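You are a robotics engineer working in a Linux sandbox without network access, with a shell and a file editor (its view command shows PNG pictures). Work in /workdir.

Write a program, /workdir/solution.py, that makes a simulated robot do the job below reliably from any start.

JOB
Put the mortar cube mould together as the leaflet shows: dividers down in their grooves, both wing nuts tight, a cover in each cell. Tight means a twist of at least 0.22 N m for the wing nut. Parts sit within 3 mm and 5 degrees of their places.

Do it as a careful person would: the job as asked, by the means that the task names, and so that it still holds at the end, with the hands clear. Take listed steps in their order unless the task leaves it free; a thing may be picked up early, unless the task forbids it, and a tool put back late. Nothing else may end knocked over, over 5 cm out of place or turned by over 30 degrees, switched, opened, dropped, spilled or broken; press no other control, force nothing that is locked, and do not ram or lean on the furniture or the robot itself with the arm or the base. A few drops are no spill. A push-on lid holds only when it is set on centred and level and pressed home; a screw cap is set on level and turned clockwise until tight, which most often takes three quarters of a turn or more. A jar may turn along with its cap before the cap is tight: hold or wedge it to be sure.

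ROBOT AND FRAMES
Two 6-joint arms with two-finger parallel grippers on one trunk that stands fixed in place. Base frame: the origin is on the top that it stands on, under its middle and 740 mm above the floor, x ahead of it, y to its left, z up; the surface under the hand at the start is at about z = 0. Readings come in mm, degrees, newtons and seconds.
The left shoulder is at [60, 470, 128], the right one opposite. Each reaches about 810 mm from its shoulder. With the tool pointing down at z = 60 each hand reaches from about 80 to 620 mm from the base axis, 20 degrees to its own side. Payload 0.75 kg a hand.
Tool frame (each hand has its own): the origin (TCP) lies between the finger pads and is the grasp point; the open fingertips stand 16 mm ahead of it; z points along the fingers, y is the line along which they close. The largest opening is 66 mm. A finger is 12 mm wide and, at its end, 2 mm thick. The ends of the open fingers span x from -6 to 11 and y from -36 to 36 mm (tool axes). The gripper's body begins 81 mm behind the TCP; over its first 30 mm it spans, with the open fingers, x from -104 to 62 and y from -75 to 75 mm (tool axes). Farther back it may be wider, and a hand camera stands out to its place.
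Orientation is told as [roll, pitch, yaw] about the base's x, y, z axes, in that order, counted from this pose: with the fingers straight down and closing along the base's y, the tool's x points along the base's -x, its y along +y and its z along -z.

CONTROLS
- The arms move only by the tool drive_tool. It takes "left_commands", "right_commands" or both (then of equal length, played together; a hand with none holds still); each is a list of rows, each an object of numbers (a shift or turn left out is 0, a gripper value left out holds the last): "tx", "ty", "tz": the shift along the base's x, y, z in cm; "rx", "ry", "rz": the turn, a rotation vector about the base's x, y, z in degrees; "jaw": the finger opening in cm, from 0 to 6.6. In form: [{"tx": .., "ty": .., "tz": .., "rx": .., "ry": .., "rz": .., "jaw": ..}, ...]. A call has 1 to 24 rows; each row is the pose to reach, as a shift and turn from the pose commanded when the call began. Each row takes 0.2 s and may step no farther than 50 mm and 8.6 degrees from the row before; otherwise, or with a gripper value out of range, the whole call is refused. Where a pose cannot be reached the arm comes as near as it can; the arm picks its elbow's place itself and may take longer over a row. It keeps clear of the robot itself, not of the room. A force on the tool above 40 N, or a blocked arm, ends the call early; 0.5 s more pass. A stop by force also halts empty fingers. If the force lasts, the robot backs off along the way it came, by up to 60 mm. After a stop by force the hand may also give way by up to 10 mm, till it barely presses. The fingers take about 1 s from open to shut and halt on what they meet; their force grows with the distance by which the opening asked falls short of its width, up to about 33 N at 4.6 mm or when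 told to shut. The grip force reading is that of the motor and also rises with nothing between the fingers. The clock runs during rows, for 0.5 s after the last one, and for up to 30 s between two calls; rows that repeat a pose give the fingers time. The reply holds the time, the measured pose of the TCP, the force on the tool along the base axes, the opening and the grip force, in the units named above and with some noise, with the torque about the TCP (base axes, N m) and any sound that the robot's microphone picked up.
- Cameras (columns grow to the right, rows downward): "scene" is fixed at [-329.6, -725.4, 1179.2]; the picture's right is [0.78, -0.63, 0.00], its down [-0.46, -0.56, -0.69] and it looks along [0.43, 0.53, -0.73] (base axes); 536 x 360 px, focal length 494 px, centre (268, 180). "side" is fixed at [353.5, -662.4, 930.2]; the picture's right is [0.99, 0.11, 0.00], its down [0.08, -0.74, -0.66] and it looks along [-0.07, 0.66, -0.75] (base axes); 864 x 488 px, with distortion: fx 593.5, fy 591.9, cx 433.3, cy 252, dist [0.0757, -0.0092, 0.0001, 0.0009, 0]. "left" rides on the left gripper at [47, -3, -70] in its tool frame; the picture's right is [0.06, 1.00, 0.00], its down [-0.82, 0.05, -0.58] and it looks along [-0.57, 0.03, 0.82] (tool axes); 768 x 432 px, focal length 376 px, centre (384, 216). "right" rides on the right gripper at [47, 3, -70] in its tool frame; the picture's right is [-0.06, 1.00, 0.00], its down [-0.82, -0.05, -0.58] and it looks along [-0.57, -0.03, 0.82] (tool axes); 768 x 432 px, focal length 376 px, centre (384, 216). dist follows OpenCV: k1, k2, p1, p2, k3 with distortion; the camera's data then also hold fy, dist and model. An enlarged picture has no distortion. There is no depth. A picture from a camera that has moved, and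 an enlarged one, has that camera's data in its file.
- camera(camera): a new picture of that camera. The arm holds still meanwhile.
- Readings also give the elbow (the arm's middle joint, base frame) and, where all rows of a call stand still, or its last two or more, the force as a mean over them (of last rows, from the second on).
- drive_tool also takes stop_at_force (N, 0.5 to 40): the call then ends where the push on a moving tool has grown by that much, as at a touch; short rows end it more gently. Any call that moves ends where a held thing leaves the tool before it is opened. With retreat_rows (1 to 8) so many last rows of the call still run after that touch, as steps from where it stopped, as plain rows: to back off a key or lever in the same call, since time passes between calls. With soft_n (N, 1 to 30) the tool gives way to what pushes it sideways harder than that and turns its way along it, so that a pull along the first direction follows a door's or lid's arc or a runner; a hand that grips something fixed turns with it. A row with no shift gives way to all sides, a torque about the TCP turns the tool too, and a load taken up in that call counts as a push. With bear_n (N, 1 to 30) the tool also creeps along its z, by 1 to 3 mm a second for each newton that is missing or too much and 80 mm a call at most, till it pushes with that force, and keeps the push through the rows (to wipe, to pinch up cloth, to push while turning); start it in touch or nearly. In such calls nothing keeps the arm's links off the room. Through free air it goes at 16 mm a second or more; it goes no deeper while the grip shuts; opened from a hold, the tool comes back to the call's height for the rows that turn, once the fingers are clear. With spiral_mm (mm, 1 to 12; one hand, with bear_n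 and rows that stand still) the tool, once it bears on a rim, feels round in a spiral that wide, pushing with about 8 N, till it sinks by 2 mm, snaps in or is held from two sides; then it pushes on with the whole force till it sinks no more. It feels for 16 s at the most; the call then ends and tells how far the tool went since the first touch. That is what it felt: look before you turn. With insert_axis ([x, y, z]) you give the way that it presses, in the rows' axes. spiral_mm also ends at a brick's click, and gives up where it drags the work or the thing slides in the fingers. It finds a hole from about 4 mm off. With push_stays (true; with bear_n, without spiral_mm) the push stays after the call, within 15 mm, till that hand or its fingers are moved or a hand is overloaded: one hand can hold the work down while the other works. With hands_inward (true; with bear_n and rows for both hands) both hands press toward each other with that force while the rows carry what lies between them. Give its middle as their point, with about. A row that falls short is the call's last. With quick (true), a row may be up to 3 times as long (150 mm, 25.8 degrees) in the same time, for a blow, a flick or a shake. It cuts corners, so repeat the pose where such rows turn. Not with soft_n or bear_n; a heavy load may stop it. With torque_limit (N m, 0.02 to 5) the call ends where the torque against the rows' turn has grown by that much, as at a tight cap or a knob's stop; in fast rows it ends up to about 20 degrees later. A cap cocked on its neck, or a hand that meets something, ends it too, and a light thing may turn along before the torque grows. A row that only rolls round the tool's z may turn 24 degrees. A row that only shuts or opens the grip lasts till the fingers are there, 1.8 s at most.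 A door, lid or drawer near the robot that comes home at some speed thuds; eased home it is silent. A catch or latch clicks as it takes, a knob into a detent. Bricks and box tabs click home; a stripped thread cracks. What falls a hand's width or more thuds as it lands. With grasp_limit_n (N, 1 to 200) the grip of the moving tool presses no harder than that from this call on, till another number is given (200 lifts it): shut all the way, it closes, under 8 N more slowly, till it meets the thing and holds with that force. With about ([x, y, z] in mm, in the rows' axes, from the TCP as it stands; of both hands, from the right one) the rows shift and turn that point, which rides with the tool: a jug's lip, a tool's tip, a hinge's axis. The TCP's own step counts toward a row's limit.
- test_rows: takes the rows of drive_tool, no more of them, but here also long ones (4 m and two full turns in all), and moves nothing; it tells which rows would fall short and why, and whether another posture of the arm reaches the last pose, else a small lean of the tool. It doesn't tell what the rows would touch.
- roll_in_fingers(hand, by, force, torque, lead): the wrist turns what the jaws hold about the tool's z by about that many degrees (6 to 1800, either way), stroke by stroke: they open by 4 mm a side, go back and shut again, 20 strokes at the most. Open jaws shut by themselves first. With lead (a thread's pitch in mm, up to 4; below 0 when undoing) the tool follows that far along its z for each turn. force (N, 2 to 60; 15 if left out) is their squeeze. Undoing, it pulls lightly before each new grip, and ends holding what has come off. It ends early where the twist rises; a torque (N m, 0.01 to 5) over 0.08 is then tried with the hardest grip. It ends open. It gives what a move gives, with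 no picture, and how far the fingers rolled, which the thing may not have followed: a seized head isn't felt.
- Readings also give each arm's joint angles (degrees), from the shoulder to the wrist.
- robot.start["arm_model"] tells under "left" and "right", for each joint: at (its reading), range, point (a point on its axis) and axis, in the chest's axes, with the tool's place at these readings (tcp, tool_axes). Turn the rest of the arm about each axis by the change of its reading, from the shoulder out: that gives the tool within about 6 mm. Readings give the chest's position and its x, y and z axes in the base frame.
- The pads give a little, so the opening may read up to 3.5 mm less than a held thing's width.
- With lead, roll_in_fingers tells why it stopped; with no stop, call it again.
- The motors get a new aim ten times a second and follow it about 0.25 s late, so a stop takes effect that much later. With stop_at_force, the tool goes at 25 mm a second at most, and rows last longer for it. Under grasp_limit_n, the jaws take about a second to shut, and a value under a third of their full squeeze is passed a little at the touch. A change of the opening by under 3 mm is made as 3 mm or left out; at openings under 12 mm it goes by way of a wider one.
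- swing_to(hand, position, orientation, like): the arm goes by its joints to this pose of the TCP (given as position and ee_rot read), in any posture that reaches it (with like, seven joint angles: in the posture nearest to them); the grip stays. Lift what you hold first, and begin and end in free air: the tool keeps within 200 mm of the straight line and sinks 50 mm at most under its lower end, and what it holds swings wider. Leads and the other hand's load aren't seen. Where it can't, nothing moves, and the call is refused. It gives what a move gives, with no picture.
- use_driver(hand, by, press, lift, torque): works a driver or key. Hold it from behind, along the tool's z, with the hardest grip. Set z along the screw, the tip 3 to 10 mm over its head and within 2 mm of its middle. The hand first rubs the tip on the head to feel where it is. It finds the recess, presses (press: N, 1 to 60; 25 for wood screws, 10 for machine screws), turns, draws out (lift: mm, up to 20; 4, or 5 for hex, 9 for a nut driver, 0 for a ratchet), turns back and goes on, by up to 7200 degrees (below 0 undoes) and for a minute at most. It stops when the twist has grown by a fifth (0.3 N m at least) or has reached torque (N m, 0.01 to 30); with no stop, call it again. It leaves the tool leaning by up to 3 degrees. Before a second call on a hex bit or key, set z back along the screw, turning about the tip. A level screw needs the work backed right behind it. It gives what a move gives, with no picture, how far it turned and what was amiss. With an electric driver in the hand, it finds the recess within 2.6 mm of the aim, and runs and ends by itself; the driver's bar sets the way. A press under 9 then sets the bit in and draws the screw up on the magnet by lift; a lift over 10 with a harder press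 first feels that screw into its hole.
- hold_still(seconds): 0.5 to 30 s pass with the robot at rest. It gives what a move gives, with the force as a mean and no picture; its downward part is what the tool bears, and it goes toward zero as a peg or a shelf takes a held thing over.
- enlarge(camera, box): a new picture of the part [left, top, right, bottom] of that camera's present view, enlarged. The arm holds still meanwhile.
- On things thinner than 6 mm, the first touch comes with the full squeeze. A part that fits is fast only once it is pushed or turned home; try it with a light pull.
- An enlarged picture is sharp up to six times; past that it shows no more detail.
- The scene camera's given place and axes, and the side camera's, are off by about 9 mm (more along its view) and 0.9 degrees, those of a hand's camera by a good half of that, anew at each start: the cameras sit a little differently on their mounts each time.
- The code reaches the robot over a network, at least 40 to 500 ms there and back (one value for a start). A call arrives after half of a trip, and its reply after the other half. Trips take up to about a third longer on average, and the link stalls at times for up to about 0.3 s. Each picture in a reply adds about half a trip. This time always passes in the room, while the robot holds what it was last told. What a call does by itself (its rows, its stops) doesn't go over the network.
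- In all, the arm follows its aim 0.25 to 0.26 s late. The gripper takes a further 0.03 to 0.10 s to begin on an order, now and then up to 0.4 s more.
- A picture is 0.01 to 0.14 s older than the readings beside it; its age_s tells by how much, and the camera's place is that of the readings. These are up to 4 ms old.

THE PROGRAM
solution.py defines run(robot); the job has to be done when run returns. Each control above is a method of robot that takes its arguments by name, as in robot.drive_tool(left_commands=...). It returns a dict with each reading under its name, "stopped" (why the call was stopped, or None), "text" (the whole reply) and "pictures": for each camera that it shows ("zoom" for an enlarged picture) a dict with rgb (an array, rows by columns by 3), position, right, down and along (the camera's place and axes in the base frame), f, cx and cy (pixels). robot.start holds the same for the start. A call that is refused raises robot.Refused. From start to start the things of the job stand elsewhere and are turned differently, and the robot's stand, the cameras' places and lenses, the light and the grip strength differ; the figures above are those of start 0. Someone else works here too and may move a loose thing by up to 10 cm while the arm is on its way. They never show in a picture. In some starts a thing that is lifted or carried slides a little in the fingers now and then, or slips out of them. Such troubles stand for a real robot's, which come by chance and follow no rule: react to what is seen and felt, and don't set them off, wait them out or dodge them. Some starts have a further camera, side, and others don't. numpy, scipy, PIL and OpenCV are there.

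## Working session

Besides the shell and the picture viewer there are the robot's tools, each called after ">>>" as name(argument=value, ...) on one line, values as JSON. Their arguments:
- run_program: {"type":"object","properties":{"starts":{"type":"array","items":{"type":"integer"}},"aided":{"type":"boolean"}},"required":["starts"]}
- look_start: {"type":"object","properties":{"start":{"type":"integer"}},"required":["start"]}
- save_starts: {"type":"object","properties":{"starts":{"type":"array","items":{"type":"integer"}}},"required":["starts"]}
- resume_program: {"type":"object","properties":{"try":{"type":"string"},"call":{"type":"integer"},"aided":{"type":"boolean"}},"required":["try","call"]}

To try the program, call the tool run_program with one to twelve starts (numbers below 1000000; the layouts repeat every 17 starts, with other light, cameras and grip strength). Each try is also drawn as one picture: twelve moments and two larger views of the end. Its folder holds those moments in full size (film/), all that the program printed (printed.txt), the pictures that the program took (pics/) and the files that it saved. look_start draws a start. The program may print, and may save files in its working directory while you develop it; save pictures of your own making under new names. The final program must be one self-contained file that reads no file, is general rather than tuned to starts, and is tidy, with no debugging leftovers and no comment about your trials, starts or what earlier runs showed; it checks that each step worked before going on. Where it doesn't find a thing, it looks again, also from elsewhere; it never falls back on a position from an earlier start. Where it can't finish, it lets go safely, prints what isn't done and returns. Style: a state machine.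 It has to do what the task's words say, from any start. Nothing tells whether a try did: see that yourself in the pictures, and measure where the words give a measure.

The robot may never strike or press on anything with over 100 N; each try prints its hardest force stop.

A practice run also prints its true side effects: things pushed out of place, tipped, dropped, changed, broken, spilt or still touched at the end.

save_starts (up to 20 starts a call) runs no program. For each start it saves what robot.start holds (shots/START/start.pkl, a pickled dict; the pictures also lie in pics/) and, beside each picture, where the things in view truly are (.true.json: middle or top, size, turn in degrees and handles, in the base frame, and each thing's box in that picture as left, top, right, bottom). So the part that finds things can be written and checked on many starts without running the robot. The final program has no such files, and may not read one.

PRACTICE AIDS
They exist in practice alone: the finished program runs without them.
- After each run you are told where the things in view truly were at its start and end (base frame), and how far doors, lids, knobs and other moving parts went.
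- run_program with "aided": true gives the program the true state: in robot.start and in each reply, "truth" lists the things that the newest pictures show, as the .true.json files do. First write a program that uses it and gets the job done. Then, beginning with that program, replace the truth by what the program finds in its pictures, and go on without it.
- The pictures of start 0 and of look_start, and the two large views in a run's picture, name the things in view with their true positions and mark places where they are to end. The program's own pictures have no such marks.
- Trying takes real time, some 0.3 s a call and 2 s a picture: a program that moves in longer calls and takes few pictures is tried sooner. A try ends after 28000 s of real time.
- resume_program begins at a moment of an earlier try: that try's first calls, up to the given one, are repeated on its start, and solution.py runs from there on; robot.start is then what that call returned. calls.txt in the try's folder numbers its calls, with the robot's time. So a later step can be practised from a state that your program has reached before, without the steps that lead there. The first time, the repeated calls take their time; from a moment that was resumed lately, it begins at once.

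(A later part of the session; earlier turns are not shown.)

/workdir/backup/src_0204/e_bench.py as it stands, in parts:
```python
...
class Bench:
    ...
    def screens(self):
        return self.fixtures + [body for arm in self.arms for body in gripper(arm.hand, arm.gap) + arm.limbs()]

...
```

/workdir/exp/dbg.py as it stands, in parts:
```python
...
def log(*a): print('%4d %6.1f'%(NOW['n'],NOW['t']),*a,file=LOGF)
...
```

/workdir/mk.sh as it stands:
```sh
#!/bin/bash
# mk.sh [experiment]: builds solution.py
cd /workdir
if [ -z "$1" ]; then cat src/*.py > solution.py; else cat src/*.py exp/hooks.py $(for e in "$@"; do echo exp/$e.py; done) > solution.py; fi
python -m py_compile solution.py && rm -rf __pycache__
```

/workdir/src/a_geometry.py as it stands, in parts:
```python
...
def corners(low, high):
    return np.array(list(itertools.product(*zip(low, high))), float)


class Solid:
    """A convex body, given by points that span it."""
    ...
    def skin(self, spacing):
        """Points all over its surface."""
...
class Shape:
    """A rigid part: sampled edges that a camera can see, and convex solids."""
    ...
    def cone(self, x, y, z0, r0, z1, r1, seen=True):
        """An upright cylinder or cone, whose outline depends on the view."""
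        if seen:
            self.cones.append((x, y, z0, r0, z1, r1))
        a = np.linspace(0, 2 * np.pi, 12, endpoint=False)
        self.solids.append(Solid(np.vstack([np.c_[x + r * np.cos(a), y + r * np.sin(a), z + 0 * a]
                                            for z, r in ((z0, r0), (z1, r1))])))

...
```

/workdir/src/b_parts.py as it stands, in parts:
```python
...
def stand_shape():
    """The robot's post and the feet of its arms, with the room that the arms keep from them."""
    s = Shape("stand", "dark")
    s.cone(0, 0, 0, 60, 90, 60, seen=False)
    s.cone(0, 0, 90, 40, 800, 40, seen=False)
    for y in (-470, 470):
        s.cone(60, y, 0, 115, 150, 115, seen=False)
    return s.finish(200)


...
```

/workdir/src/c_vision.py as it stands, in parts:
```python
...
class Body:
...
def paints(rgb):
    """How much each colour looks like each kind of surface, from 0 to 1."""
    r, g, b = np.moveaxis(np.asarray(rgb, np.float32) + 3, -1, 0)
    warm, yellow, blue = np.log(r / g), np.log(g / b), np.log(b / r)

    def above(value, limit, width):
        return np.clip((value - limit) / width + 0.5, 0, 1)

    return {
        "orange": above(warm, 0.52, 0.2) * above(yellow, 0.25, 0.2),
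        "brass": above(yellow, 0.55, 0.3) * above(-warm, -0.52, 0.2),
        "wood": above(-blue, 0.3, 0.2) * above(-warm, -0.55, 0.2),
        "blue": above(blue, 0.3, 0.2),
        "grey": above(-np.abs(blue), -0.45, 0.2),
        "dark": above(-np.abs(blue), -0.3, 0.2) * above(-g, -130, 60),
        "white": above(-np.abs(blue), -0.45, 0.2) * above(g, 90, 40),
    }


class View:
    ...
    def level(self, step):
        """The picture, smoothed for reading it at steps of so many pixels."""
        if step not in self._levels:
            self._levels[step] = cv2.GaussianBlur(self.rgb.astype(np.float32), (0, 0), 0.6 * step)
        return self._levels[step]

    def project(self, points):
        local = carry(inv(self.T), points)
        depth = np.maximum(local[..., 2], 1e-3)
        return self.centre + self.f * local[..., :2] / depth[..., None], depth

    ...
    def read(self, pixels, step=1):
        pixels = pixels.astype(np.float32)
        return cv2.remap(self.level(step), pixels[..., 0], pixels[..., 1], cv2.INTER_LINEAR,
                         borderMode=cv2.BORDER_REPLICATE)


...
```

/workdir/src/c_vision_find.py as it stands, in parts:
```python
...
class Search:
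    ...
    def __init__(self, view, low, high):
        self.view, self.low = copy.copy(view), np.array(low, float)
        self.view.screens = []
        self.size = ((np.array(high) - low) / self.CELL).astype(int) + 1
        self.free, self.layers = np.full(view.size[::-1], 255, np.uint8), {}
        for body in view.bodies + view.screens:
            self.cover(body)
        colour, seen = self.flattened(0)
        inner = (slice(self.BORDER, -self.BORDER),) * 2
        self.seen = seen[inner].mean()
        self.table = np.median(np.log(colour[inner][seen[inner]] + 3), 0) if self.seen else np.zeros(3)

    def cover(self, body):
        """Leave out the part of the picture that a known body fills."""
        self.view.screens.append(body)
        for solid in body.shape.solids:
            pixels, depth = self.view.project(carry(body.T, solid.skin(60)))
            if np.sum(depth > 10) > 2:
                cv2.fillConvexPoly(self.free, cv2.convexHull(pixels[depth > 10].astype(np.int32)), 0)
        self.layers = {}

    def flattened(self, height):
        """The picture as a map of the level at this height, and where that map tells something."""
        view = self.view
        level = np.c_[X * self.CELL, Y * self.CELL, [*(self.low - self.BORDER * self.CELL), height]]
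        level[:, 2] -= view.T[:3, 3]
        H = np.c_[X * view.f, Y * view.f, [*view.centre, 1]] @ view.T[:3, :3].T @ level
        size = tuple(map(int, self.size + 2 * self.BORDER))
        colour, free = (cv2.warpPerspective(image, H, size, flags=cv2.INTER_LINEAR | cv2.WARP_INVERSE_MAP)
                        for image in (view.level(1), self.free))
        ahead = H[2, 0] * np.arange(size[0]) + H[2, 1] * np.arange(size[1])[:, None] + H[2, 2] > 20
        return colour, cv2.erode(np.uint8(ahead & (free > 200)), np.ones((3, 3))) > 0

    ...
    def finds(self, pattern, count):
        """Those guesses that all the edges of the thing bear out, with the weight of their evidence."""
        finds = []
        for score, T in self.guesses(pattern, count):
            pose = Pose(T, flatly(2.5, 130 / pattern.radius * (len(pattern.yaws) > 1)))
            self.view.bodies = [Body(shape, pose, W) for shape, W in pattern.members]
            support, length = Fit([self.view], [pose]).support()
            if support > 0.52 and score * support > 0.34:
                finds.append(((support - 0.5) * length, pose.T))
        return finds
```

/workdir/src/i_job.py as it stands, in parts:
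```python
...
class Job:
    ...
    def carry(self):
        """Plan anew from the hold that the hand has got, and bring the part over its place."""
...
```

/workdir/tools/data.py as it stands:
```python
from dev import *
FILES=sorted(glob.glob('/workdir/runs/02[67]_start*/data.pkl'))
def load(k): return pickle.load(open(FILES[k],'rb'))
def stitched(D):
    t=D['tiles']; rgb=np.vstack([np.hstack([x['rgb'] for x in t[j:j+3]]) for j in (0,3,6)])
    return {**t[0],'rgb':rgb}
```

View /workdir/view/a.png

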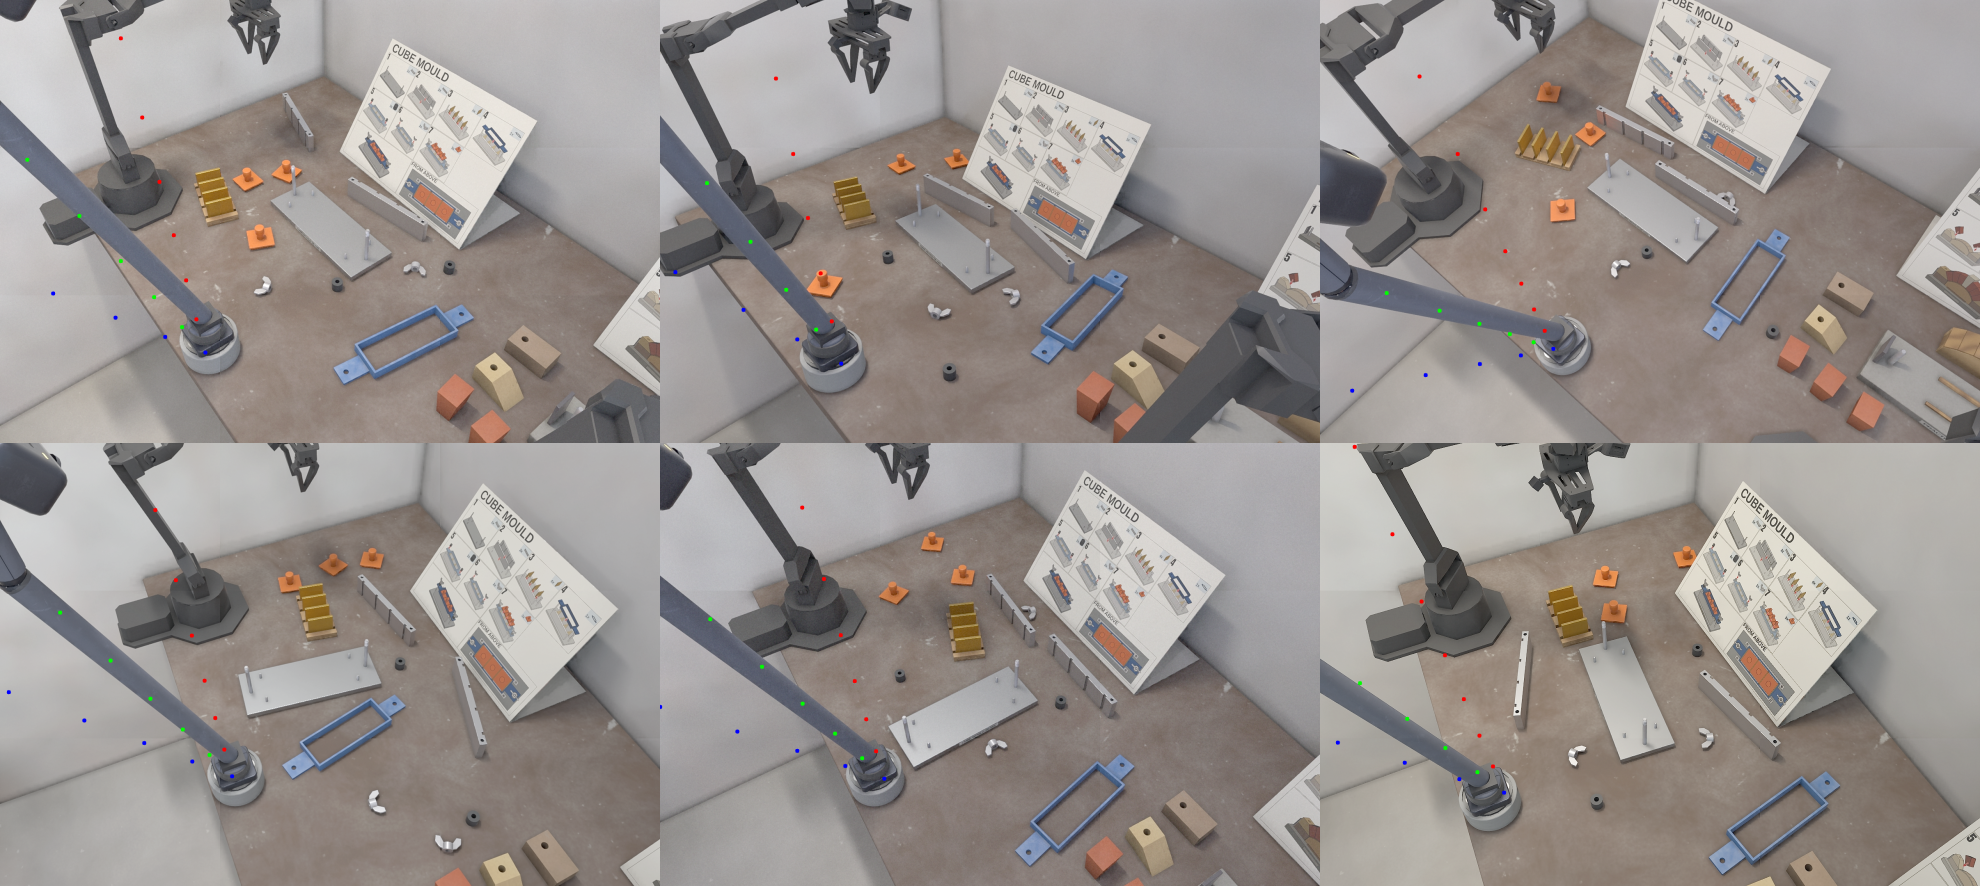

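```bash
cd /workdir && cp -r src backup/src_0245 && python - <<'EOF'
import re
def sub(f,a,b):
    s=open(f).read(); assert s.count(a)==1,(f,a,s.count(a)); open(f,'w').write(s.replace(a,b))
sub('src/b_parts.py','''    """The robot's post and the feet of its arms, with the room that the arms keep from them."""
    s = Shape("stand", "dark")
    s.cone(0, 0, 0, 60, 90, 60, seen=False)
    s.cone(0, 0, 90, 40, 800, 40, seen=False)
    for y in (-470, 470):
        s.cone(60, y, 0, 115, 150, 115, seen=False)
''','''    """The robot's post, which leans back, and the feet of its arms."""
    s = Shape("stand", "dark")
    s.cone(0, 0, 0, 55, 100, 45, seen=False)
    s.solids.append(Solid(np.vstack([corners((x - 30, -30, z), (x + 30, 30, z)) for x, z in ((-10, 100), (-220, 850))])))
    for y in (-470, 470):
        s.cone(60, y, 0, 110, 15, 110, seen=False)
        s.cone(60, y, 0, 65, 170, 65, seen=False)
''')
sub('src/c_vision_find.py','''        self.free, self.layers = np.full(view.size[::-1], 255, np.uint8), {}
''','''        self.filled, self.layers = np.zeros(view.size[::-1], np.uint8), {}
''')
sub('src/c_vision_find.py','''        self.seen = seen[inner].mean()
        self.table = np.median(np.log(colour[inner][seen[inner]] + 3), 0) if self.seen else np.zeros(3)
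''','''        self.table = np.median(np.log(colour[inner][seen[inner]] + 3), 0) if seen[inner].any() else np.zeros(3)
''')
sub('src/c_vision_find.py','''        """Leave out the part of the picture that a known body fills."""
        self.view.screens.append(body)
        for solid in body.shape.solids:
            pixels, depth = self.view.project(carry(body.T, solid.skin(60)))
            if np.sum(depth > 10) > 2:
                cv2.fillConvexPoly(self.free, cv2.convexHull(pixels[depth > 10].astype(np.int32)), 0)
''','''        """Note in each pixel up to what height a known body hides things."""
        self.view.screens.append(body)
        for solid in body.shape.solids:
            points = carry(body.T, solid.skin(60))
            pixels, depth = self.view.project(points)
            if np.sum(depth > 10) > 2:
                outline, top = cv2.convexHull(pixels[depth > 10].astype(np.int32)), min(points[:, 2].max() + 10, 255)
                self.filled = np.maximum(self.filled, cv2.fillConvexPoly(0 * self.filled, outline, int(top)))
''')
sub('src/c_vision_find.py','''        colour, free = (cv2.warpPerspective(image, H, size, flags=cv2.INTER_LINEAR | cv2.WARP_INVERSE_MAP)
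                        for image in (view.level(1), self.free))
''','''        colour, free = (cv2.warpPerspective(image, H, size, flags=cv2.INTER_LINEAR | cv2.WARP_INVERSE_MAP)
                        for image in (view.level(1), np.uint8(255) * (self.filled <= min(height, 254))))
''')
sub('src/c_vision.py','''        "brass": above(yellow, 0.55, 0.3) * above(-warm, -0.52, 0.2),
''','''        "brass": np.maximum(above(yellow, 0.55, 0.3) * above(-warm, -0.52, 0.2), above(g, 200, 40)),
''')
EOF
cd tools && time OMP_NUM_THREADS=1 python t16.py 028_start51 028_start53 0 1 2 3 4 > ../view/o1.txt & cd /workdir/tools && OMP_NUM_THREADS=1 python t16.py 5 6 7 8 9 10 11; wait; cat ../view/o1.txt
```

```text
5 [[], []] BAD [] [566.69  95.27] -0.4
6 [[], []] BAD [] [575.3   83.97] 0.6
7 [[], []] BAD [] [551.89  94.19] -0.5
8 [[], []] BAD [] [564.16  20.47] 0.8
9 [[], []] BAD [] [536.36 123.22] 0.6
10 [[], []] BAD [] [567.82  66.34] -0.2
11 [[], []] BAD [] [523.31 122.51] 2.7
028_start51 [[], []] BAD [] [542.25 114.72] -1.7
028_start53 [['cover', 'rack', 'wall'], ['cover', 'rack']] BAD [] [539.88 123.55] 0.6
0 [[], []] BAD [] [557.26 102.37] -2.3
1 [[], []] BAD [] [551.   135.24] 0.8
2 [[], []] BAD [] [527.58 145.75] 1.4
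3 [['cover'], ['cover']] BAD [] [526.15 125.34] -1.2
4 [[], []] BAD [] [564.78  77.95] -3.4
real	1m12.334s
user	1m10.672s
sys	0m0.669s
```

```bash
cd /workdir/tools && OMP_NUM_THREADS=1 python t16.py -v 028_start53
```

```text
028_start53 [['cover', 'rack', 'wall'], ['cover', 'rack']] BAD [] [539.9 123.5] 0.5
     pla 0.73/0.65(18) col 0.88/0.74(13) col 0.59/0.52(38) col 0.51/0.60(9) cov 0.77/0.64(20) cov 0.73/0.64(26) cov 0.69/0.62(21) cov 0.41/0.62(26) rac 0.41/0.65(16) rac 0.41/0.64(16) wal 0.81/0.78(18) wal 0.78/0.49(17) wal 0.74/0.48(25) wal 0.74/0.36(41) wal 0.73/0.35(19) win 0.60/0.52(27) win 0.47/0.54(21) win 0.88/0.74(12) win 0.84/0.79(13) win 0.57/0.59(16) spa 0.84/0.80(15) spa 0.82/0.86(10) spa 0.60/0.43(31) || rac 0.40/0.76(17) rac 0.40/0.78(17) wal 0.77/0.82(15) wal 0.74/0.66(14) wal 0.73/0.60(78) wal 0.73/0.60(26) ||
```

View /workdir/view/s028_start53.png

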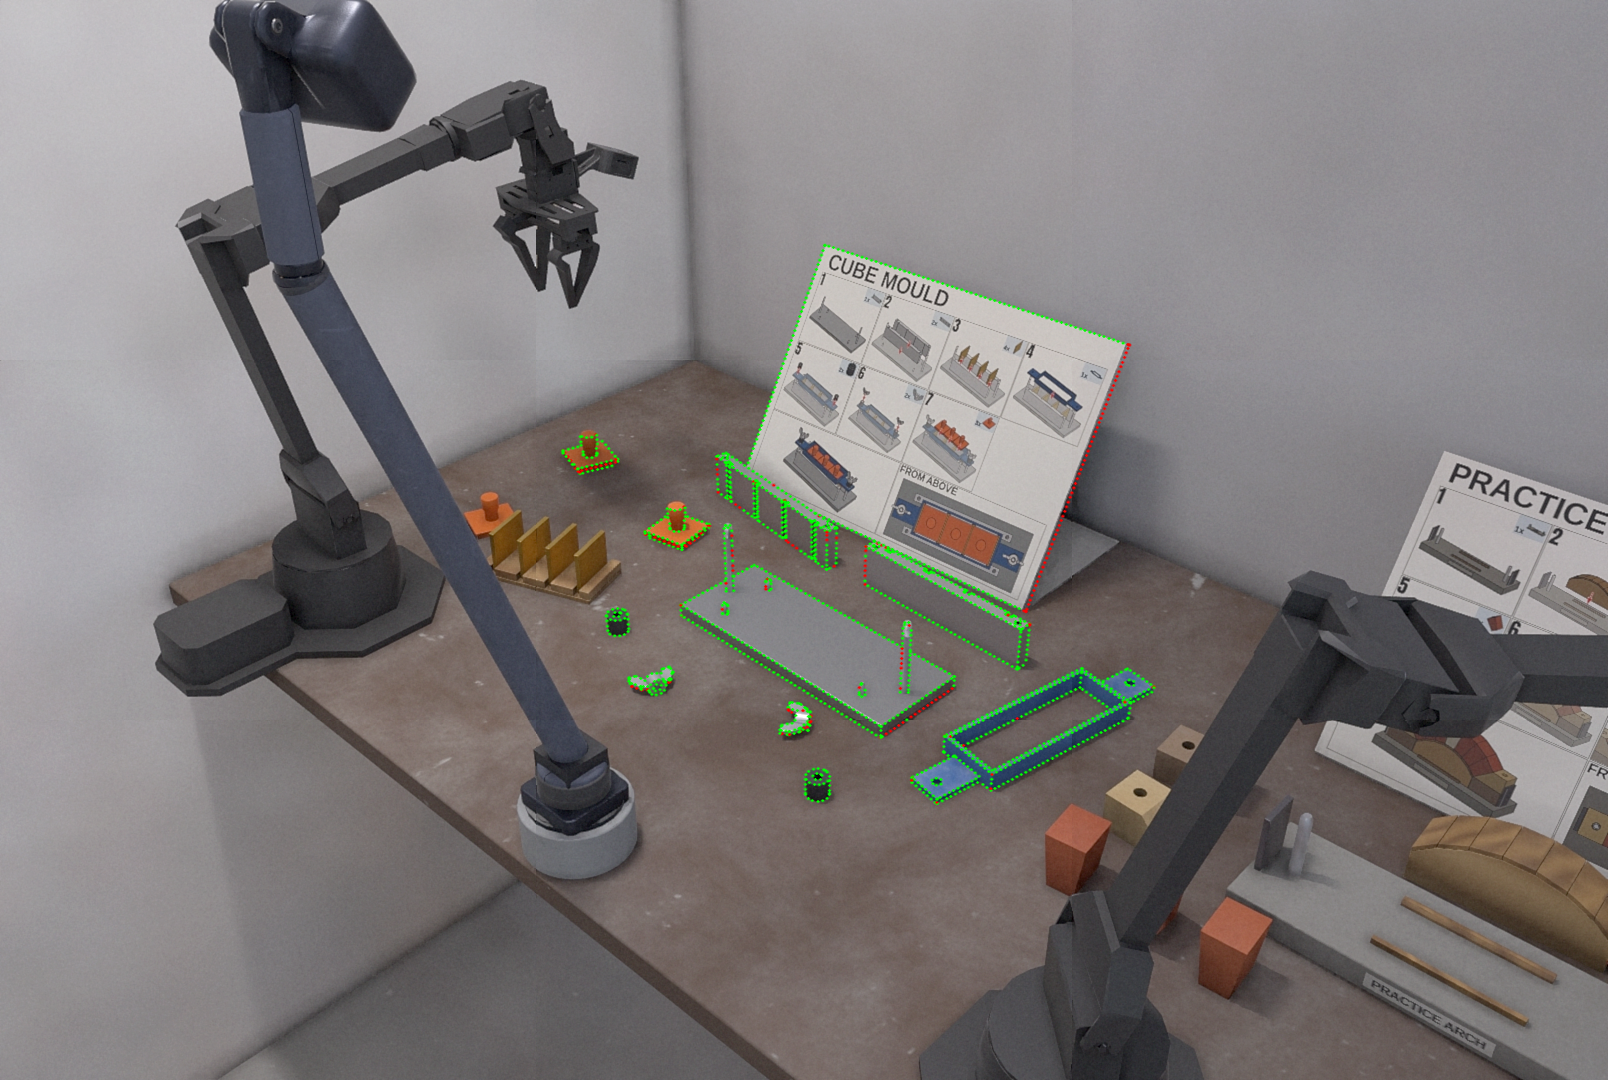

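```bash
cd /workdir && sed -i 's/if support > 0.52 and score \* support > 0.34:/if support > 0.52 and score * support ** 2 > 0.2:/' src/c_vision_find.py && ./mk.sh dbg
```

```text
(no output)
```

>>> run_program(starts=[52,53,54,55], aided=true)

```text
start 52: the program ran to its end; ended at 323 s after 227 calls; force stops 13, the hardest at 40 N; side effects: none; picture: runs/029_start52/film.png
truly, at the start (base frame, mm): mould plate middle [369.0, 120.0, 49.0], turned -86.0 degrees; mould wall middle [531.0, 373.0, 25.0], turned 4.0 degrees; mould wall middle [511.0, -5.0, 25.0], turned 92.0 degrees; divider middle [370.0, 424.0, 31.0], turned -101.0 degrees; divider middle [363.0, 389.0, 31.0], turned -101.0 degrees; divider middle [356.0, 354.0, 31.0], turned -101.0 degrees; divider middle [349.0, 318.0, 31.0], turned -101.0 degrees; filling collar middle [392.0, -194.0, 10.0], turned 3.0 degrees; spacer middle [376.0, -92.0, 10.0], turned 32.0 degrees; spacer middle [268.0, -266.0, 10.0], turned -82.0 degrees; cell cover middle [359.0, 523.0, 20.0], turned 94.0 degrees; cell cover middle [209.0, 281.0, 20.0], turned 94.0 degrees; cell cover middle [467.0, 533.0, 20.0], turned 17.0 degrees; wing nut middle [254.0, -29.0, 9.0], turned 92.0 degrees; wing nut middle [252.0, 167.0, 9.0], turned 74.0 degrees; pier brick middle [438.0, -359.0, 17.0], turned 93.0 degrees
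truly, at the end (base frame, mm): mould plate middle [369.0, 120.0, 49.0], turned -86.0 degrees; mould wall middle [401.0, 122.0, 39.0], turned -86.0 degrees; mould wall middle [237.0, 66.0, 25.0], turned 60.0 degrees; divider middle [370.0, 424.0, 31.0], turned -101.0 degrees; divider middle [363.0, 389.0, 31.0], turned -101.0 degrees; divider middle [356.0, 354.0, 31.0], turned -101.0 degrees; divider middle [349.0, 318.0, 31.0], turned -101.0 degrees; filling collar middle [392.0, -194.0, 10.0], turned 3.0 degrees; spacer middle [376.0, -92.0, 10.0], turned 32.0 degrees; spacer middle [268.0, -266.0, 10.0], turned -82.0 degrees; cell cover middle [359.0, 523.0, 20.0], turned 94.0 degrees; cell cover middle [209.0, 281.0, 20.0], turned 94.0 degrees; cell cover middle [467.0, 533.0, 20.0], turned 17.0 degrees; wing nut middle [254.0, -29.0, 9.0], turned 92.0 degrees; wing nut middle [252.0, 167.0, 9.0], turned 74.0 degrees; keystone middle [474.0, -780.0, 36.0], turned -95.0 degrees
nd was stopped: stopped in row 4 (left hand): the force on the tool passed its limit at 40 N (the readings are from after the stop); the commanded pose is now the measured one
237 carry: the left hand was stopped: stopped in row 3 (left hand): the force on the tool passed its limit at 40 N (the readings are from after the stop); the commanded pose is now the measured one
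242 carry: the left hand was stopped: stopped in row 4 (left hand): the force on the tool passed its limit at 40 N (the readings are from after the stop); the commanded pose is now the measured one
247 carry: the left hand was stopped: stopped in row 4 (left hand): the force on the tool passed its limit at 40 N (the readings are from after the stop); the commanded pose is now the measured one
252 carry: the left hand was stopped: stopped in row 4 (left hand): the force on the tool passed its limit at 40 N (the readings are from after the stop); the commanded pose is now the measured one
258 carry: the left hand was stopped: stopped in row 4 (left hand): the force on the tool passed its limit at 40 N (the readings are from after the stop); the commanded pose is now the measured one
263 carry: the left hand was stopped: stopped in row 4 (left hand): the force on the tool passed its limit at 40 N (the readings are from after the stop); the commanded pose is now the measured one
268 carry: the left hand was stopped: stopped in row 4 (left hand): the force on the tool passed its limit at 40 N (the readings are from after the stop); the commanded pose is now the measured one
273 carry: the left hand was stopped: stopped in row 4 (left hand): the force on the tool passed its limit at 40 N (the readings are from after the stop); the commanded pose is now the measured one
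279 carry: the left hand was stopped: stopped in row 4 (left hand): the force on the tool passed its limit at 40 N (the readings are from after the stop); the commanded pose is now the measured one
284 carry: the left hand was stopped: stopped in row 4 (left hand): the force on the tool passed its limit at 40 N (the readings are from after the stop); the commanded pose is now the measured one
290 carry: the left hand was stopped: stopped in row 4 (left hand): the force on the tool passed its limit at 40 N (the readings are from after the stop); the commanded pose is now the measured one
323 Not done: wall, divider, divider, divider, divider, collar, spacer, spacer, wing nut, wing nut, cover, cover, cover, tightening the wing nuts

start 53: the program ran to its end; ended at 2083 s after 1042 calls; force stops 2, the hardest at 40 N; side effects: none; picture: runs/029_start53/film.png
truly, at the start (base frame, mm): mould plate middle [345.0, 42.0, 49.0], turned 88.0 degrees; mould wall middle [493.0, 240.0, 25.0], turned -100.0 degrees; mould wall middle [475.0, -25.0, 25.0], turned 87.0 degrees; divider middle [231.0, 402.0, 31.0], turned -71.0 degrees; divider middle [243.0, 368.0, 31.0], turned -71.0 degrees; divider middle [255.0, 334.0, 31.0], turned -71.0 degrees; divider middle [267.0, 300.0, 31.0], turned -71.0 degrees; filling collar middle [391.0, -209.0, 10.0], turned 169.0 degrees; spacer middle [230.0, 215.0, 10.0], turned 120.0 degrees; spacer middle [186.0, -112.0, 10.0], turned -54.0 degrees; cell cover middle [403.0, 310.0, 20.0], turned 8.0 degrees; cell cover middle [269.0, 485.0, 20.0], turned -111.0 degrees; cell cover middle [448.0, 521.0, 20.0], turned -17.0 degrees; wing nut middle [242.0, -32.0, 9.0], turned -150.0 degrees; wing nut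 middle [189.0, 114.0, 9.0], turned 159.0 degrees; pier brick middle [438.0, -359.0, 17.0], turned 93.0 degrees
truly, at the end (base frame, mm): mould plate middle [344.0, 41.0, 49.0], turned 89.0 degrees; mould wall middle [312.0, 41.0, 39.0], turned 89.0 degrees; mould wall middle [376.0, 40.0, 39.0], turned -91.0 degrees; divider middle [342.0, -44.0, 39.0], turned 89.0 degrees; divider middle [346.0, 124.0, 39.0], turned -91.0 degrees; divider middle [344.0, 12.0, 39.0], turned 89.0 degrees; divider middle [345.0, 68.0, 39.0], turned -91.0 degrees; filling collar middle [344.0, 41.0, 74.0], turned -91.0 degrees; spacer middle [346.0, 167.0, 80.0], turned 133.0 degrees; spacer middle [341.0, -85.0, 80.0], turned -115.0 degrees; cell cover middle [343.0, 40.0, 78.0], turned -2.0 degrees; cell cover middle [345.0, 96.0, 78.0], turned -92.0 degrees; cell cover middle [343.0, -17.0, 78.0], turned 179.0 degrees; wing nut middle [341.0, -85.0, 102.0], turned 136.0 degrees; wing nut middle [346.0, 167.0, 102.0], turned 172.0 degrees; keystone middle [474.0, -780.0, 36.0], turned -95.0 degrees
582 carry: the divider has slid in the fingers
732 insert: the right hand was stopped: stopped in row 4 (right hand): the force on the tool passed its limit at 40 N (the readings are from after the stop); the commanded pose is now the measured one
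740 carry: the right hand was stopped: stopped in row 4 (right hand): the force on the tool passed its limit at 40 N (the readings are from after the stop); the commanded pose is now the measured one
1873 insert: the cover is not seen in the hand
1904 insert: the cover is not seen in the hand
1997 insert: the cover is not seen in the hand
2022 insert: the cover is not seen in the hand
2083 The mould is together.

start 54: the program ran to its end; ended at 1505 s after 836 calls; force stops 0; side effects: none; picture: runs/029_start54/film.png
truly, at the start (base frame, mm): mould plate middle [321.0, 56.0, 49.0], turned -87.0 degrees; mould wall middle [447.0, 219.0, 25.0], turned 100.0 degrees; mould wall middle [465.0, -202.0, 25.0], turned 105.0 degrees; divider middle [291.0, 356.0, 31.0], turned -79.0 degrees; divider middle [298.0, 321.0, 31.0], turned -79.0 degrees; divider middle [305.0, 286.0, 31.0], turned -79.0 degrees; divider middle [311.0, 250.0, 31.0], turned -79.0 degrees; filling collar middle [239.0, -283.0, 10.0], turned 12.0 degrees; spacer middle [116.0, -14.0, 10.0], turned -102.0 degrees; spacer middle [448.0, 9.0, 10.0], turned 2.0 degrees; cell cover middle [113.0, 163.0, 20.0], turned 116.0 degrees; cell cover middle [430.0, 436.0, 20.0], turned -6.0 degrees; cell cover middle [574.0, 367.0, 20.0], turned 48.0 degrees; wing nut middle [466.0, 61.0, 9.0], turned 47.0 degrees; wing nut middle [451.0, -51.0, 9.0], turned -85.0 degrees; pier brick middle [438.0, -409.0, 17.0], turned 93.0 degrees
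truly, at the end (base frame, mm): mould plate middle [321.0, 56.0, 49.0], turned -87.0 degrees; mould wall middle [353.0, 57.0, 39.0], turned -87.0 degrees; mould wall middle [289.0, 54.0, 39.0], turned 93.0 degrees; divider middle [326.0, -29.0, 39.0], turned 93.0 degrees; divider middle [317.0, 140.0, 39.0], turned -87.0 degrees; divider middle [323.0, 27.0, 39.0], turned 93.0 degrees; divider middle [319.0, 84.0, 39.0], turned -87.0 degrees; filling collar middle [321.0, 57.0, 74.0], turned 93.0 degrees; spacer middle [327.0, -69.0, 80.0], turned -167.0 degrees; spacer middle [315.0, 182.0, 80.0], turned -57.0 degrees; cell cover middle [323.0, -1.0, 78.0], turned -177.0 degrees; cell cover middle [321.0, 55.0, 78.0], turned 2.0 degrees; cell cover middle [319.0, 111.0, 78.0], turned -177.0 degrees; wing nut middle [315.0, 182.0, 102.0], turned 109.0 degrees; wing nut middle [327.0, -70.0, 102.0], turned 36.0 degrees; keystone middle [474.0, -830.0, 36.0], turned -95.0 degrees
1420 insert: the cover is not seen in the hand
1505 The mould is together.

start 55: the program ran to its end; ended at 516 s after 335 calls; force stops 0; side effects: none; picture: runs/029_start55/film.png
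truly, at the start (base frame, mm): mould plate middle [352.0, 124.0, 49.0], turned -94.0 degrees; mould wall middle [457.0, 232.0, 25.0], turned 96.0 degrees; mould wall middle [477.0, -16.0, 25.0], turned 78.0 degrees; divider middle [285.0, 439.0, 31.0], turned -107.0 degrees; divider middle [274.0, 404.0, 31.0], turned -107.0 degrees; divider middle [264.0, 370.0, 31.0], turned -107.0 degrees; divider middle [253.0, 336.0, 31.0], turned -107.0 degrees; filling collar middle [407.0, -195.0, 10.0], turned 9.0 degrees; spacer middle [225.0, 178.0, 10.0], turned 157.0 degrees; spacer middle [132.0, -141.0, 10.0], turned 23.0 degrees; cell cover middle [589.0, 396.0, 20.0], turned 163.0 degrees; cell cover middle [85.0, 191.0, 20.0], turned 125.0 degrees; cell cover middle [464.0, 473.0, 20.0], turned -90.0 degrees; wing nut middle [336.0, -78.0, 9.0], turned -112.0 degrees; wing nut middle [205.0, -16.0, 9.0], turned 116.0 degrees; pier brick middle [438.0, -359.0, 17.0], turned 93.0 degrees
truly, at the end (base frame, mm): mould plate middle [352.0, 124.0, 49.0], turned -94.0 degrees; mould wall middle [383.0, 122.0, 39.0], turned -94.0 degrees; mould wall middle [319.0, 127.0, 39.0], turned 86.0 degrees; divider middle [349.0, 96.0, 39.0], turned -95.0 degrees; divider middle [274.0, 404.0, 31.0], turned -107.0 degrees; divider middle [209.0, 270.0, 25.0], turned -63.0 degrees; divider middle [354.0, 152.0, 39.0], turned -95.0 degrees; filling collar middle [407.0, -195.0, 10.0], turned 9.0 degrees; spacer middle [225.0, 178.0, 10.0], turned 157.0 degrees; spacer middle [132.0, -141.0, 10.0], turned 23.0 degrees; cell cover middle [589.0, 396.0, 20.0], turned 163.0 degrees; cell cover middle [85.0, 191.0, 20.0], turned 125.0 degrees; cell cover middle [464.0, 473.0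, 20.0], turned -90.0 degrees; wing nut middle [336.0, -78.0, 9.0], turned -112.0 degrees; wing nut middle [205.0, -16.0, 9.0], turned 116.0 degrees; keystone middle [474.0, -780.0, 36.0], turned -95.0 degrees
428 insert: the divider is not seen in the hand
440 carry: the divider has slid in the fingers
444 carry: no way is found to take a divider to its place
448 carry: no way is found to take a divider to its place
451 carry: no way is found to take a divider to its place
455 carry: no way is found to take a divider to its place
459 carry: no way is found to take a divider to its place
463 carry: no way is found to take a divider to its place
467 carry: no way is found to take a divider to its place
470 carry: no way is found to take a divider to its place
474 carry: no way is found to take a divider to its place
478 carry: no way is found to take a divider to its place
482 carry: no way is found to take a divider to its place
485 carry: no way is found to take a divider to its place
489 carry: no way is found to take a divider to its place
493 carry: no way is found to take a divider to its place
496 carry: no way is found to take a divider to its place
515 Not done: divider, divider, collar, spacer, spacer, wing nut, wing nut, cover, cover, cover, tightening the wing nuts
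```

```bash
cd /workdir/runs && cut -c1-220 029_start52/log.txt | sed -n 1,95p
```

```text
   5    2.7 SURVEY
  29   21.9   discover 5.4s [('plate', '[361 100 0]'), ('collar', '[385 -204 0]'), ('cover', '[454 503 0]'), ('cover', '[203 261 0]'), ('cover', '[349 494 0]'), ('rack', '[351 348 0]'), ('wall', '[519 346 0]'), ('wall', 
  29   21.9   scene [2.91 7.72 -24.62 0.44 -0.04 0.14] [0.83 9865.33]
  29   21.9   scene [0.19 -0.06 -0.12 -0.00 -0.01 -0.01] [0.83 9856.21]
  29   21.9 CALIBRATE
  32   40.7   look#2 x1 l hand [-3.9 -13.0 -3.2 2.5 1.5 0.1] sup [0.84 4504.97] 0.4s
  35   45.6   look#3 x1 l hand [-0.5 -5.8 1.8 0.5 0.3 0.2] sup [0.82 4493.34] 0.5s
  38   50.6   look#4 x1 l hand [0.3 -0.2 -0.8 -0.6 0.2 -0.2] sup [0.75 3855.74] 0.4s
  41   56.0   look#5 x1 l hand [0.1 1.4 1.1 0.5 -0.1 0.1] sup [0.84 2296.50] 0.3s
  45   64.0   look#6 x1 l hand [0.7 -1.5 0.2 -0.3 -0.1 -0.1] sup [0.83 3533.25] 0.4s
  49   73.8   look#7 x1 l hand [-0.7 1.1 0.4 0.1 0.0 0.1] sup [0.77 2580.54] 0.3s
  52   78.5   look#8 x1 l hand [0.2 -1.4 -0.4 -0.0 0.0 -0.0] sup [0.78 3787.61] 0.4s
  56   85.9   scene [-3.58 4.88 1.11 0.22 0.18 -0.13] [0.80 8163.52]
  56   85.9 CALIBRATE
  60   96.9   look#9 x1 r hand [16.9 5.3 -1.7 -2.3 -2.2 0.7] sup [0.77 5181.45] 0.4s
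  63  101.6   look#10 x1 r hand [-0.4 -0.0 0.3 0.3 0.0 -0.0] sup [0.82 3986.84] 0.3s
  66  106.6   look#11 x1 r hand [0.3 -0.3 -4.4 -0.3 0.0 0.0] sup [0.82 3914.03] 0.3s
  69  111.8   look#12 x1 r hand [-1.0 0.2 0.9 0.0 0.2 0.1] sup [0.75 4033.25] 0.4s
  72  116.5   look#13 x1 r hand [0.5 -1.1 -0.4 0.0 0.0 -0.2] sup [0.85 2513.59] 0.2s
  76  127.8   look#14 x1 r hand [0.3 0.4 0.3 -0.1 0.1 0.0] sup [0.86 2137.81] 0.2s
  80  138.0   scene [0.28 1.35 0.83 0.06 -0.02 0.01] [0.80 8187.34]
  82  138.0   plan wall left at [524 355 0] -> seat [393 106 14] tilt 10/10 cost 0.9 early 0 0.0s
  82  138.0 REACH
  84  143.2   look#15 x1 l hand [0.1 -0.0 1.1 -0.0 -0.1 0.0] sup [0.96 346.76] 0.1s | wall [-0.1 0.0 0.0 0.0 0.0 0.1] sup [0.96 346.76] gap 30.0 truth [531.0, 373.0, 25.0] yaw 4.0 tilt 0 (me [523 355 25] 4)
  84  143.2 GRASP
  90  154.2 CARRY
  91  154.2   look#16 x1 l hand [0.0 0.0 -0.0 -0.0 -0.0 -0.0] sup [0.87 278.73] 0.1s | wall [1.0 -0.2 -1.3 -0.4 -0.1 0.2] sup [0.87 278.73] gap 13.6 truth [532.0, 372.0, 53.0] yaw 4.0 tilt 1 (me [525 355 52] 4)
  92  154.2   plan wall left at [526 355 27] -> seat [393 106 14] tilt 11/10 cost 0.5 early 0 0.0s
  96  162.4   look#18 x1 l hand [-0.2 0.2 -1.0 0.1 -0.0 -0.1] sup [0.80 4778.62] 0.5s | wall [0.8 0.7 -0.5 0.6 -0.2 -0.1] sup [0.87 1036.52] gap 13.6 truth [402.0, 120.0, 63.0] yaw -85.0 tilt 1 (me [394 103 63] -86)
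  96  162.4 INSERT
 101  168.4   look#20 x1 l hand [-0.5 -0.2 -0.0 -0.1 0.1 -0.0] sup [0.81 4779.01] 0.6s | wall [-0.7 -0.0 0.5 0.1 0.2 0.1] sup [0.85 1063.76] gap 13.6 truth [399.0, 123.0, 59.0] yaw -85.0 tilt 1 (me [391 106 60] -85)
 102  171.5   entry [-0.8 0.1 16.1 0.1 0.2 0.0]
 106  175.8   look#22 x1 l hand [0.0 -0.1 -0.1 0.1 -0.0 0.0] sup [0.81 4312.88] 0.6s | wall [-0.0 0.1 -0.2 0.1 0.4 0.0] sup [0.86 1033.90] gap 13.6 truth [401.0, 122.0, 39.0] yaw -86.0 tilt 0 (me [394 105 39] -86)
 106  175.8   lower True [0.5 0.9 0.1 0.0 0.0 0.0] F [2.0 0.0 13.2]
 106  175.8 RELEASE
 111  181.8   look#24 x1 l hand [-0.4 -0.2 0.4 0.0 0.0 -0.0] sup [0.81 5850.16] 0.6s | wall [0.4 0.8 0.4 0.7 0.3 0.1] sup [0.86 1274.21] gap 29.6 truth [401.0, 122.0, 39.0] yaw -86.0 tilt 0 (me [393 105 39] -86)
 111  181.8   takes True [0.4 0.8 0.4 0.7 0.3 0.1]
 111  181.8 ** a wall is in place
 113  181.8   plan wall left at [503 -29 0] -> seat [329 101 14] tilt 30/30 cost 3.5 early 0 0.0s
 113  181.8 REACH
 115  188.0   look#25 x1 l hand [-0.2 1.6 -1.7 -0.1 0.1 0.2] sup [0.91 1465.97] 0.2s | wall [6.0 -0.5 0.0 0.0 0.0 -0.2] sup [0.96 262.01] gap 29.6 truth [511.0, -5.0, 25.0] yaw 92.0 tilt 0 (me [503 -23 25] 92)
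 115  188.0 ** reach: the wall has moved a little
 115  188.0 RECOVER
 119  191.0   plan wall left at [503 -23 0] -> seat [329 101 14] tilt 30/30 cost 3.1 early 0 0.0s
 119  191.0 REACH
 121  193.0   look#26 x1 l hand [0.5 -0.0 -0.6 0.0 -0.0 -0.0] sup [0.90 1333.39] 0.2s | wall [0.1 -0.1 0.0 0.0 0.0 0.1] sup [0.96 264.22] gap 29.6 truth [511.0, -5.0, 25.0] yaw 92.0 tilt 0 (me [504 -23 25] 92)
 121  193.0 GRASP
 127  203.5 ** grasp: the fingers do not get round the wall
 127  203.5 RECOVER
 132  208.5   plan wall left at [504 -23 0] -> seat [329 101 14] tilt 30/30 cost 3.1 early 0 0.0s
 132  208.5 REACH
 134  210.5   look#27 x1 l hand [1.1 -0.2 1.1 0.0 0.1 -0.1] sup [0.91 1352.49] 0.2s | wall [-0.1 -0.0 0.0 0.0 0.0 0.0] sup [0.96 269.18] gap 29.6 truth [511.0, -5.0, 25.0] yaw 92.0 tilt 0 (me [504 -23 25] 92)
 134  210.5 GRASP
 142  224.9 CARRY
 143  224.9   look#28 x1 l hand [-0.1 -0.3 0.2 0.1 -0.1 0.0] sup [0.91 1077.08] 0.2s | wall [0.4 -0.4 -1.2 -0.7 -0.1 0.2] sup [0.93 165.17] gap 13.6 truth [512.0, -6.0, 51.0] yaw 93.0 tilt 0 (me [505 -25 51] 92)
 144  224.9   plan wall left at [505 -25 26] -> seat [329 101 14] tilt 30/30 cost 1.2 early 0 0.0s
 145  227.1 STOP drive_tool stopped in row 4 (left hand): the force on the tool passed its limit at 40 N (the readings are from after the stop); the commanded pose is now the measured one
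 145  227.1    text ['stops so far: 1, the hardest at 40 N', 'stopped in row 4 (left hand): the force on the tool passed its limit at 40 N (the readings are from after the stop); the commanded pose is now the measured on
 145  227.1 ** carry: the left hand was stopped: stopped in row 4 (left hand): the force on the tool passed its limit at 40 N (the readings are from after the stop); the commanded pose is now the measured one
 145  227.1 RECOVER
 146  228.3    text ['stops so far: 1, the hardest at 40 N']
 147  230.1    text ['stops so far: 1, the hardest at 40 N']
 147  230.1 CARRY
 148  230.1   look#29 x1 l hand [-0.0 0.3 -0.8 -0.0 0.1 0.0] sup [0.91 1044.81] 0.2s | wall [-0.3 0.1 -0.1 0.1 0.0 -0.1] sup [0.92 167.53] gap 13.6 truth [506.0, -1.0, 51.0] yaw 92.0 tilt 2 (me [500 -20 51] 92)
 149  230.1   plan wall left at [499 -19 26] -> seat [329 101 14] tilt 29/30 cost 1.2 early 0 0.0s
 150  232.4 STOP drive_tool stopped in row 4 (left hand): the force on the tool passed its limit at 40 N (the readings are from after the stop); the commanded pose is now the measured one
 150  232.4    text ['stops so far: 2, the hardest at 40 N', 'stopped in row 4 (left hand): the force on the tool passed its limit at 40 N (the readings are from after the stop); the commanded pose is now the measured on
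 150  232.4 ** carry: the left hand was stopped: stopped in row 4 (left hand): the force on the tool passed its limit at 40 N (the readings are from after the stop); the commanded pose is now the measured one
 150  232.4 RECOVER
 151  233.6    text ['stops so far: 2, the hardest at 40 N']
 152  235.3    text ['stops so far: 2, the hardest at 40 N']
 152  235.3 CARRY
 153  235.3   look#30 x1 l hand [0.9 -0.7 1.1 0.1 -0.0 0.0] sup [0.89 1095.50] 0.2s | wall [0.2 0.0 0.1 0.0 -0.0 0.0] sup [0.92 169.49] gap 13.6 truth [499.0, 5.0, 48.0] yaw 91.0 tilt 5 (me [492 -14 50] 90)
 154  235.3   plan wall left at [491 -12 25] -> seat [329 101 14] tilt 27/30 cost 1.2 early 0 0.0s
 155  237.4 STOP drive_tool stopped in row 3 (left hand): the force on the tool passed its limit at 40 N (the readings are from after the stop); the commanded pose is now the measured one
 155  237.4    text ['stops so far: 3, the hardest at 40 N', 'stopped in row 3 (left hand): the force on the tool passed its limit at 40 N (the readings are from after the stop); the commanded pose is now the measured on
 155  237.4 ** carry: the left hand was stopped: stopped in row 3 (left hand): the force on the tool passed its limit at 40 N (the readings are from after the stop); the commanded pose is now the measured one
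 155  237.4 RECOVER
 156  238.6    text ['stops so far: 3, the hardest at 40 N']
 157  240.3    text ['stops so far: 3, the hardest at 40 N']
 157  240.3 CARRY
 158  240.3   look#31 x1 l hand [-0.9 0.5 -0.8 -0.1 -0.1 0.0] sup [0.88 888.38] 0.2s | wall [-0.4 0.1 -0.1 0.2 0.9 -0.1] sup [0.92 178.87] gap 13.6 truth [497.0, 8.0, 34.0] yaw 90.0 tilt 6 (me [490 -11 34] 90)
 159  240.3   plan wall left at [488 -9 9] -> seat [329 101 14] tilt 25/29 cost 1.2 early 0 0.0s
 160  242.5 STOP drive_tool stopped in row 4 (left hand): the force on the tool passed its limit at 40 N (the readings are from after the stop); the commanded pose is now the measured one
 160  242.5    text ['stops so far: 4, the hardest at 40 N', 'stopped in row 4 (left hand): the force on the tool passed its limit at 40 N (the readings are from after the stop); the commanded pose is now the measured on
 160  242.5 ** carry: the left hand was stopped: stopped in row 4 (left hand): the force on the tool passed its limit at 40 N (the readings are from after the stop); the commanded pose is now the measured one
 160  242.5 RECOVER
 161  243.7    text ['stops so far: 4, the hardest at 40 N']
 162  245.4    text ['stops so far: 4, the hardest at 40 N']
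 162  245.4 CARRY
 163  245.4   look#32 x1 l hand [0.3 0.5 -0.6 0.0 0.1 0.2] sup [0.87 781.05] 0.2s | wall [-2.8 0.1 -0.0 0.0 6.4 0.0] sup [0.92 213.91] gap 13.6 truth [491.0, 12.0, 26.0] yaw 90.0 tilt 7 (me [484 -5 26] 90)
 164  245.4   plan wall left at [481 -5 1] -> seat [329 101 14] tilt 24/23 cost 0.9 early 0 0.0s
 165  247.8 STOP drive_tool stopped in row 4 (left hand): the force on the tool passed its limit at 40 N (the readings are from after the stop); the commanded pose is now the measured one
 165  247.8    text ['stops so far: 5, the hardest at 40 N', 'stopped in row 4 (left hand): the force on the tool passed its limit at 40 N (the readings are from after the stop); the commanded pose is now the measured on
 165  247.8 ** carry: the left hand was stopped: stopped in row 4 (left hand): the force on the tool passed its limit at 40 N (the readings are from after the stop); the commanded pose is now the measured one
```

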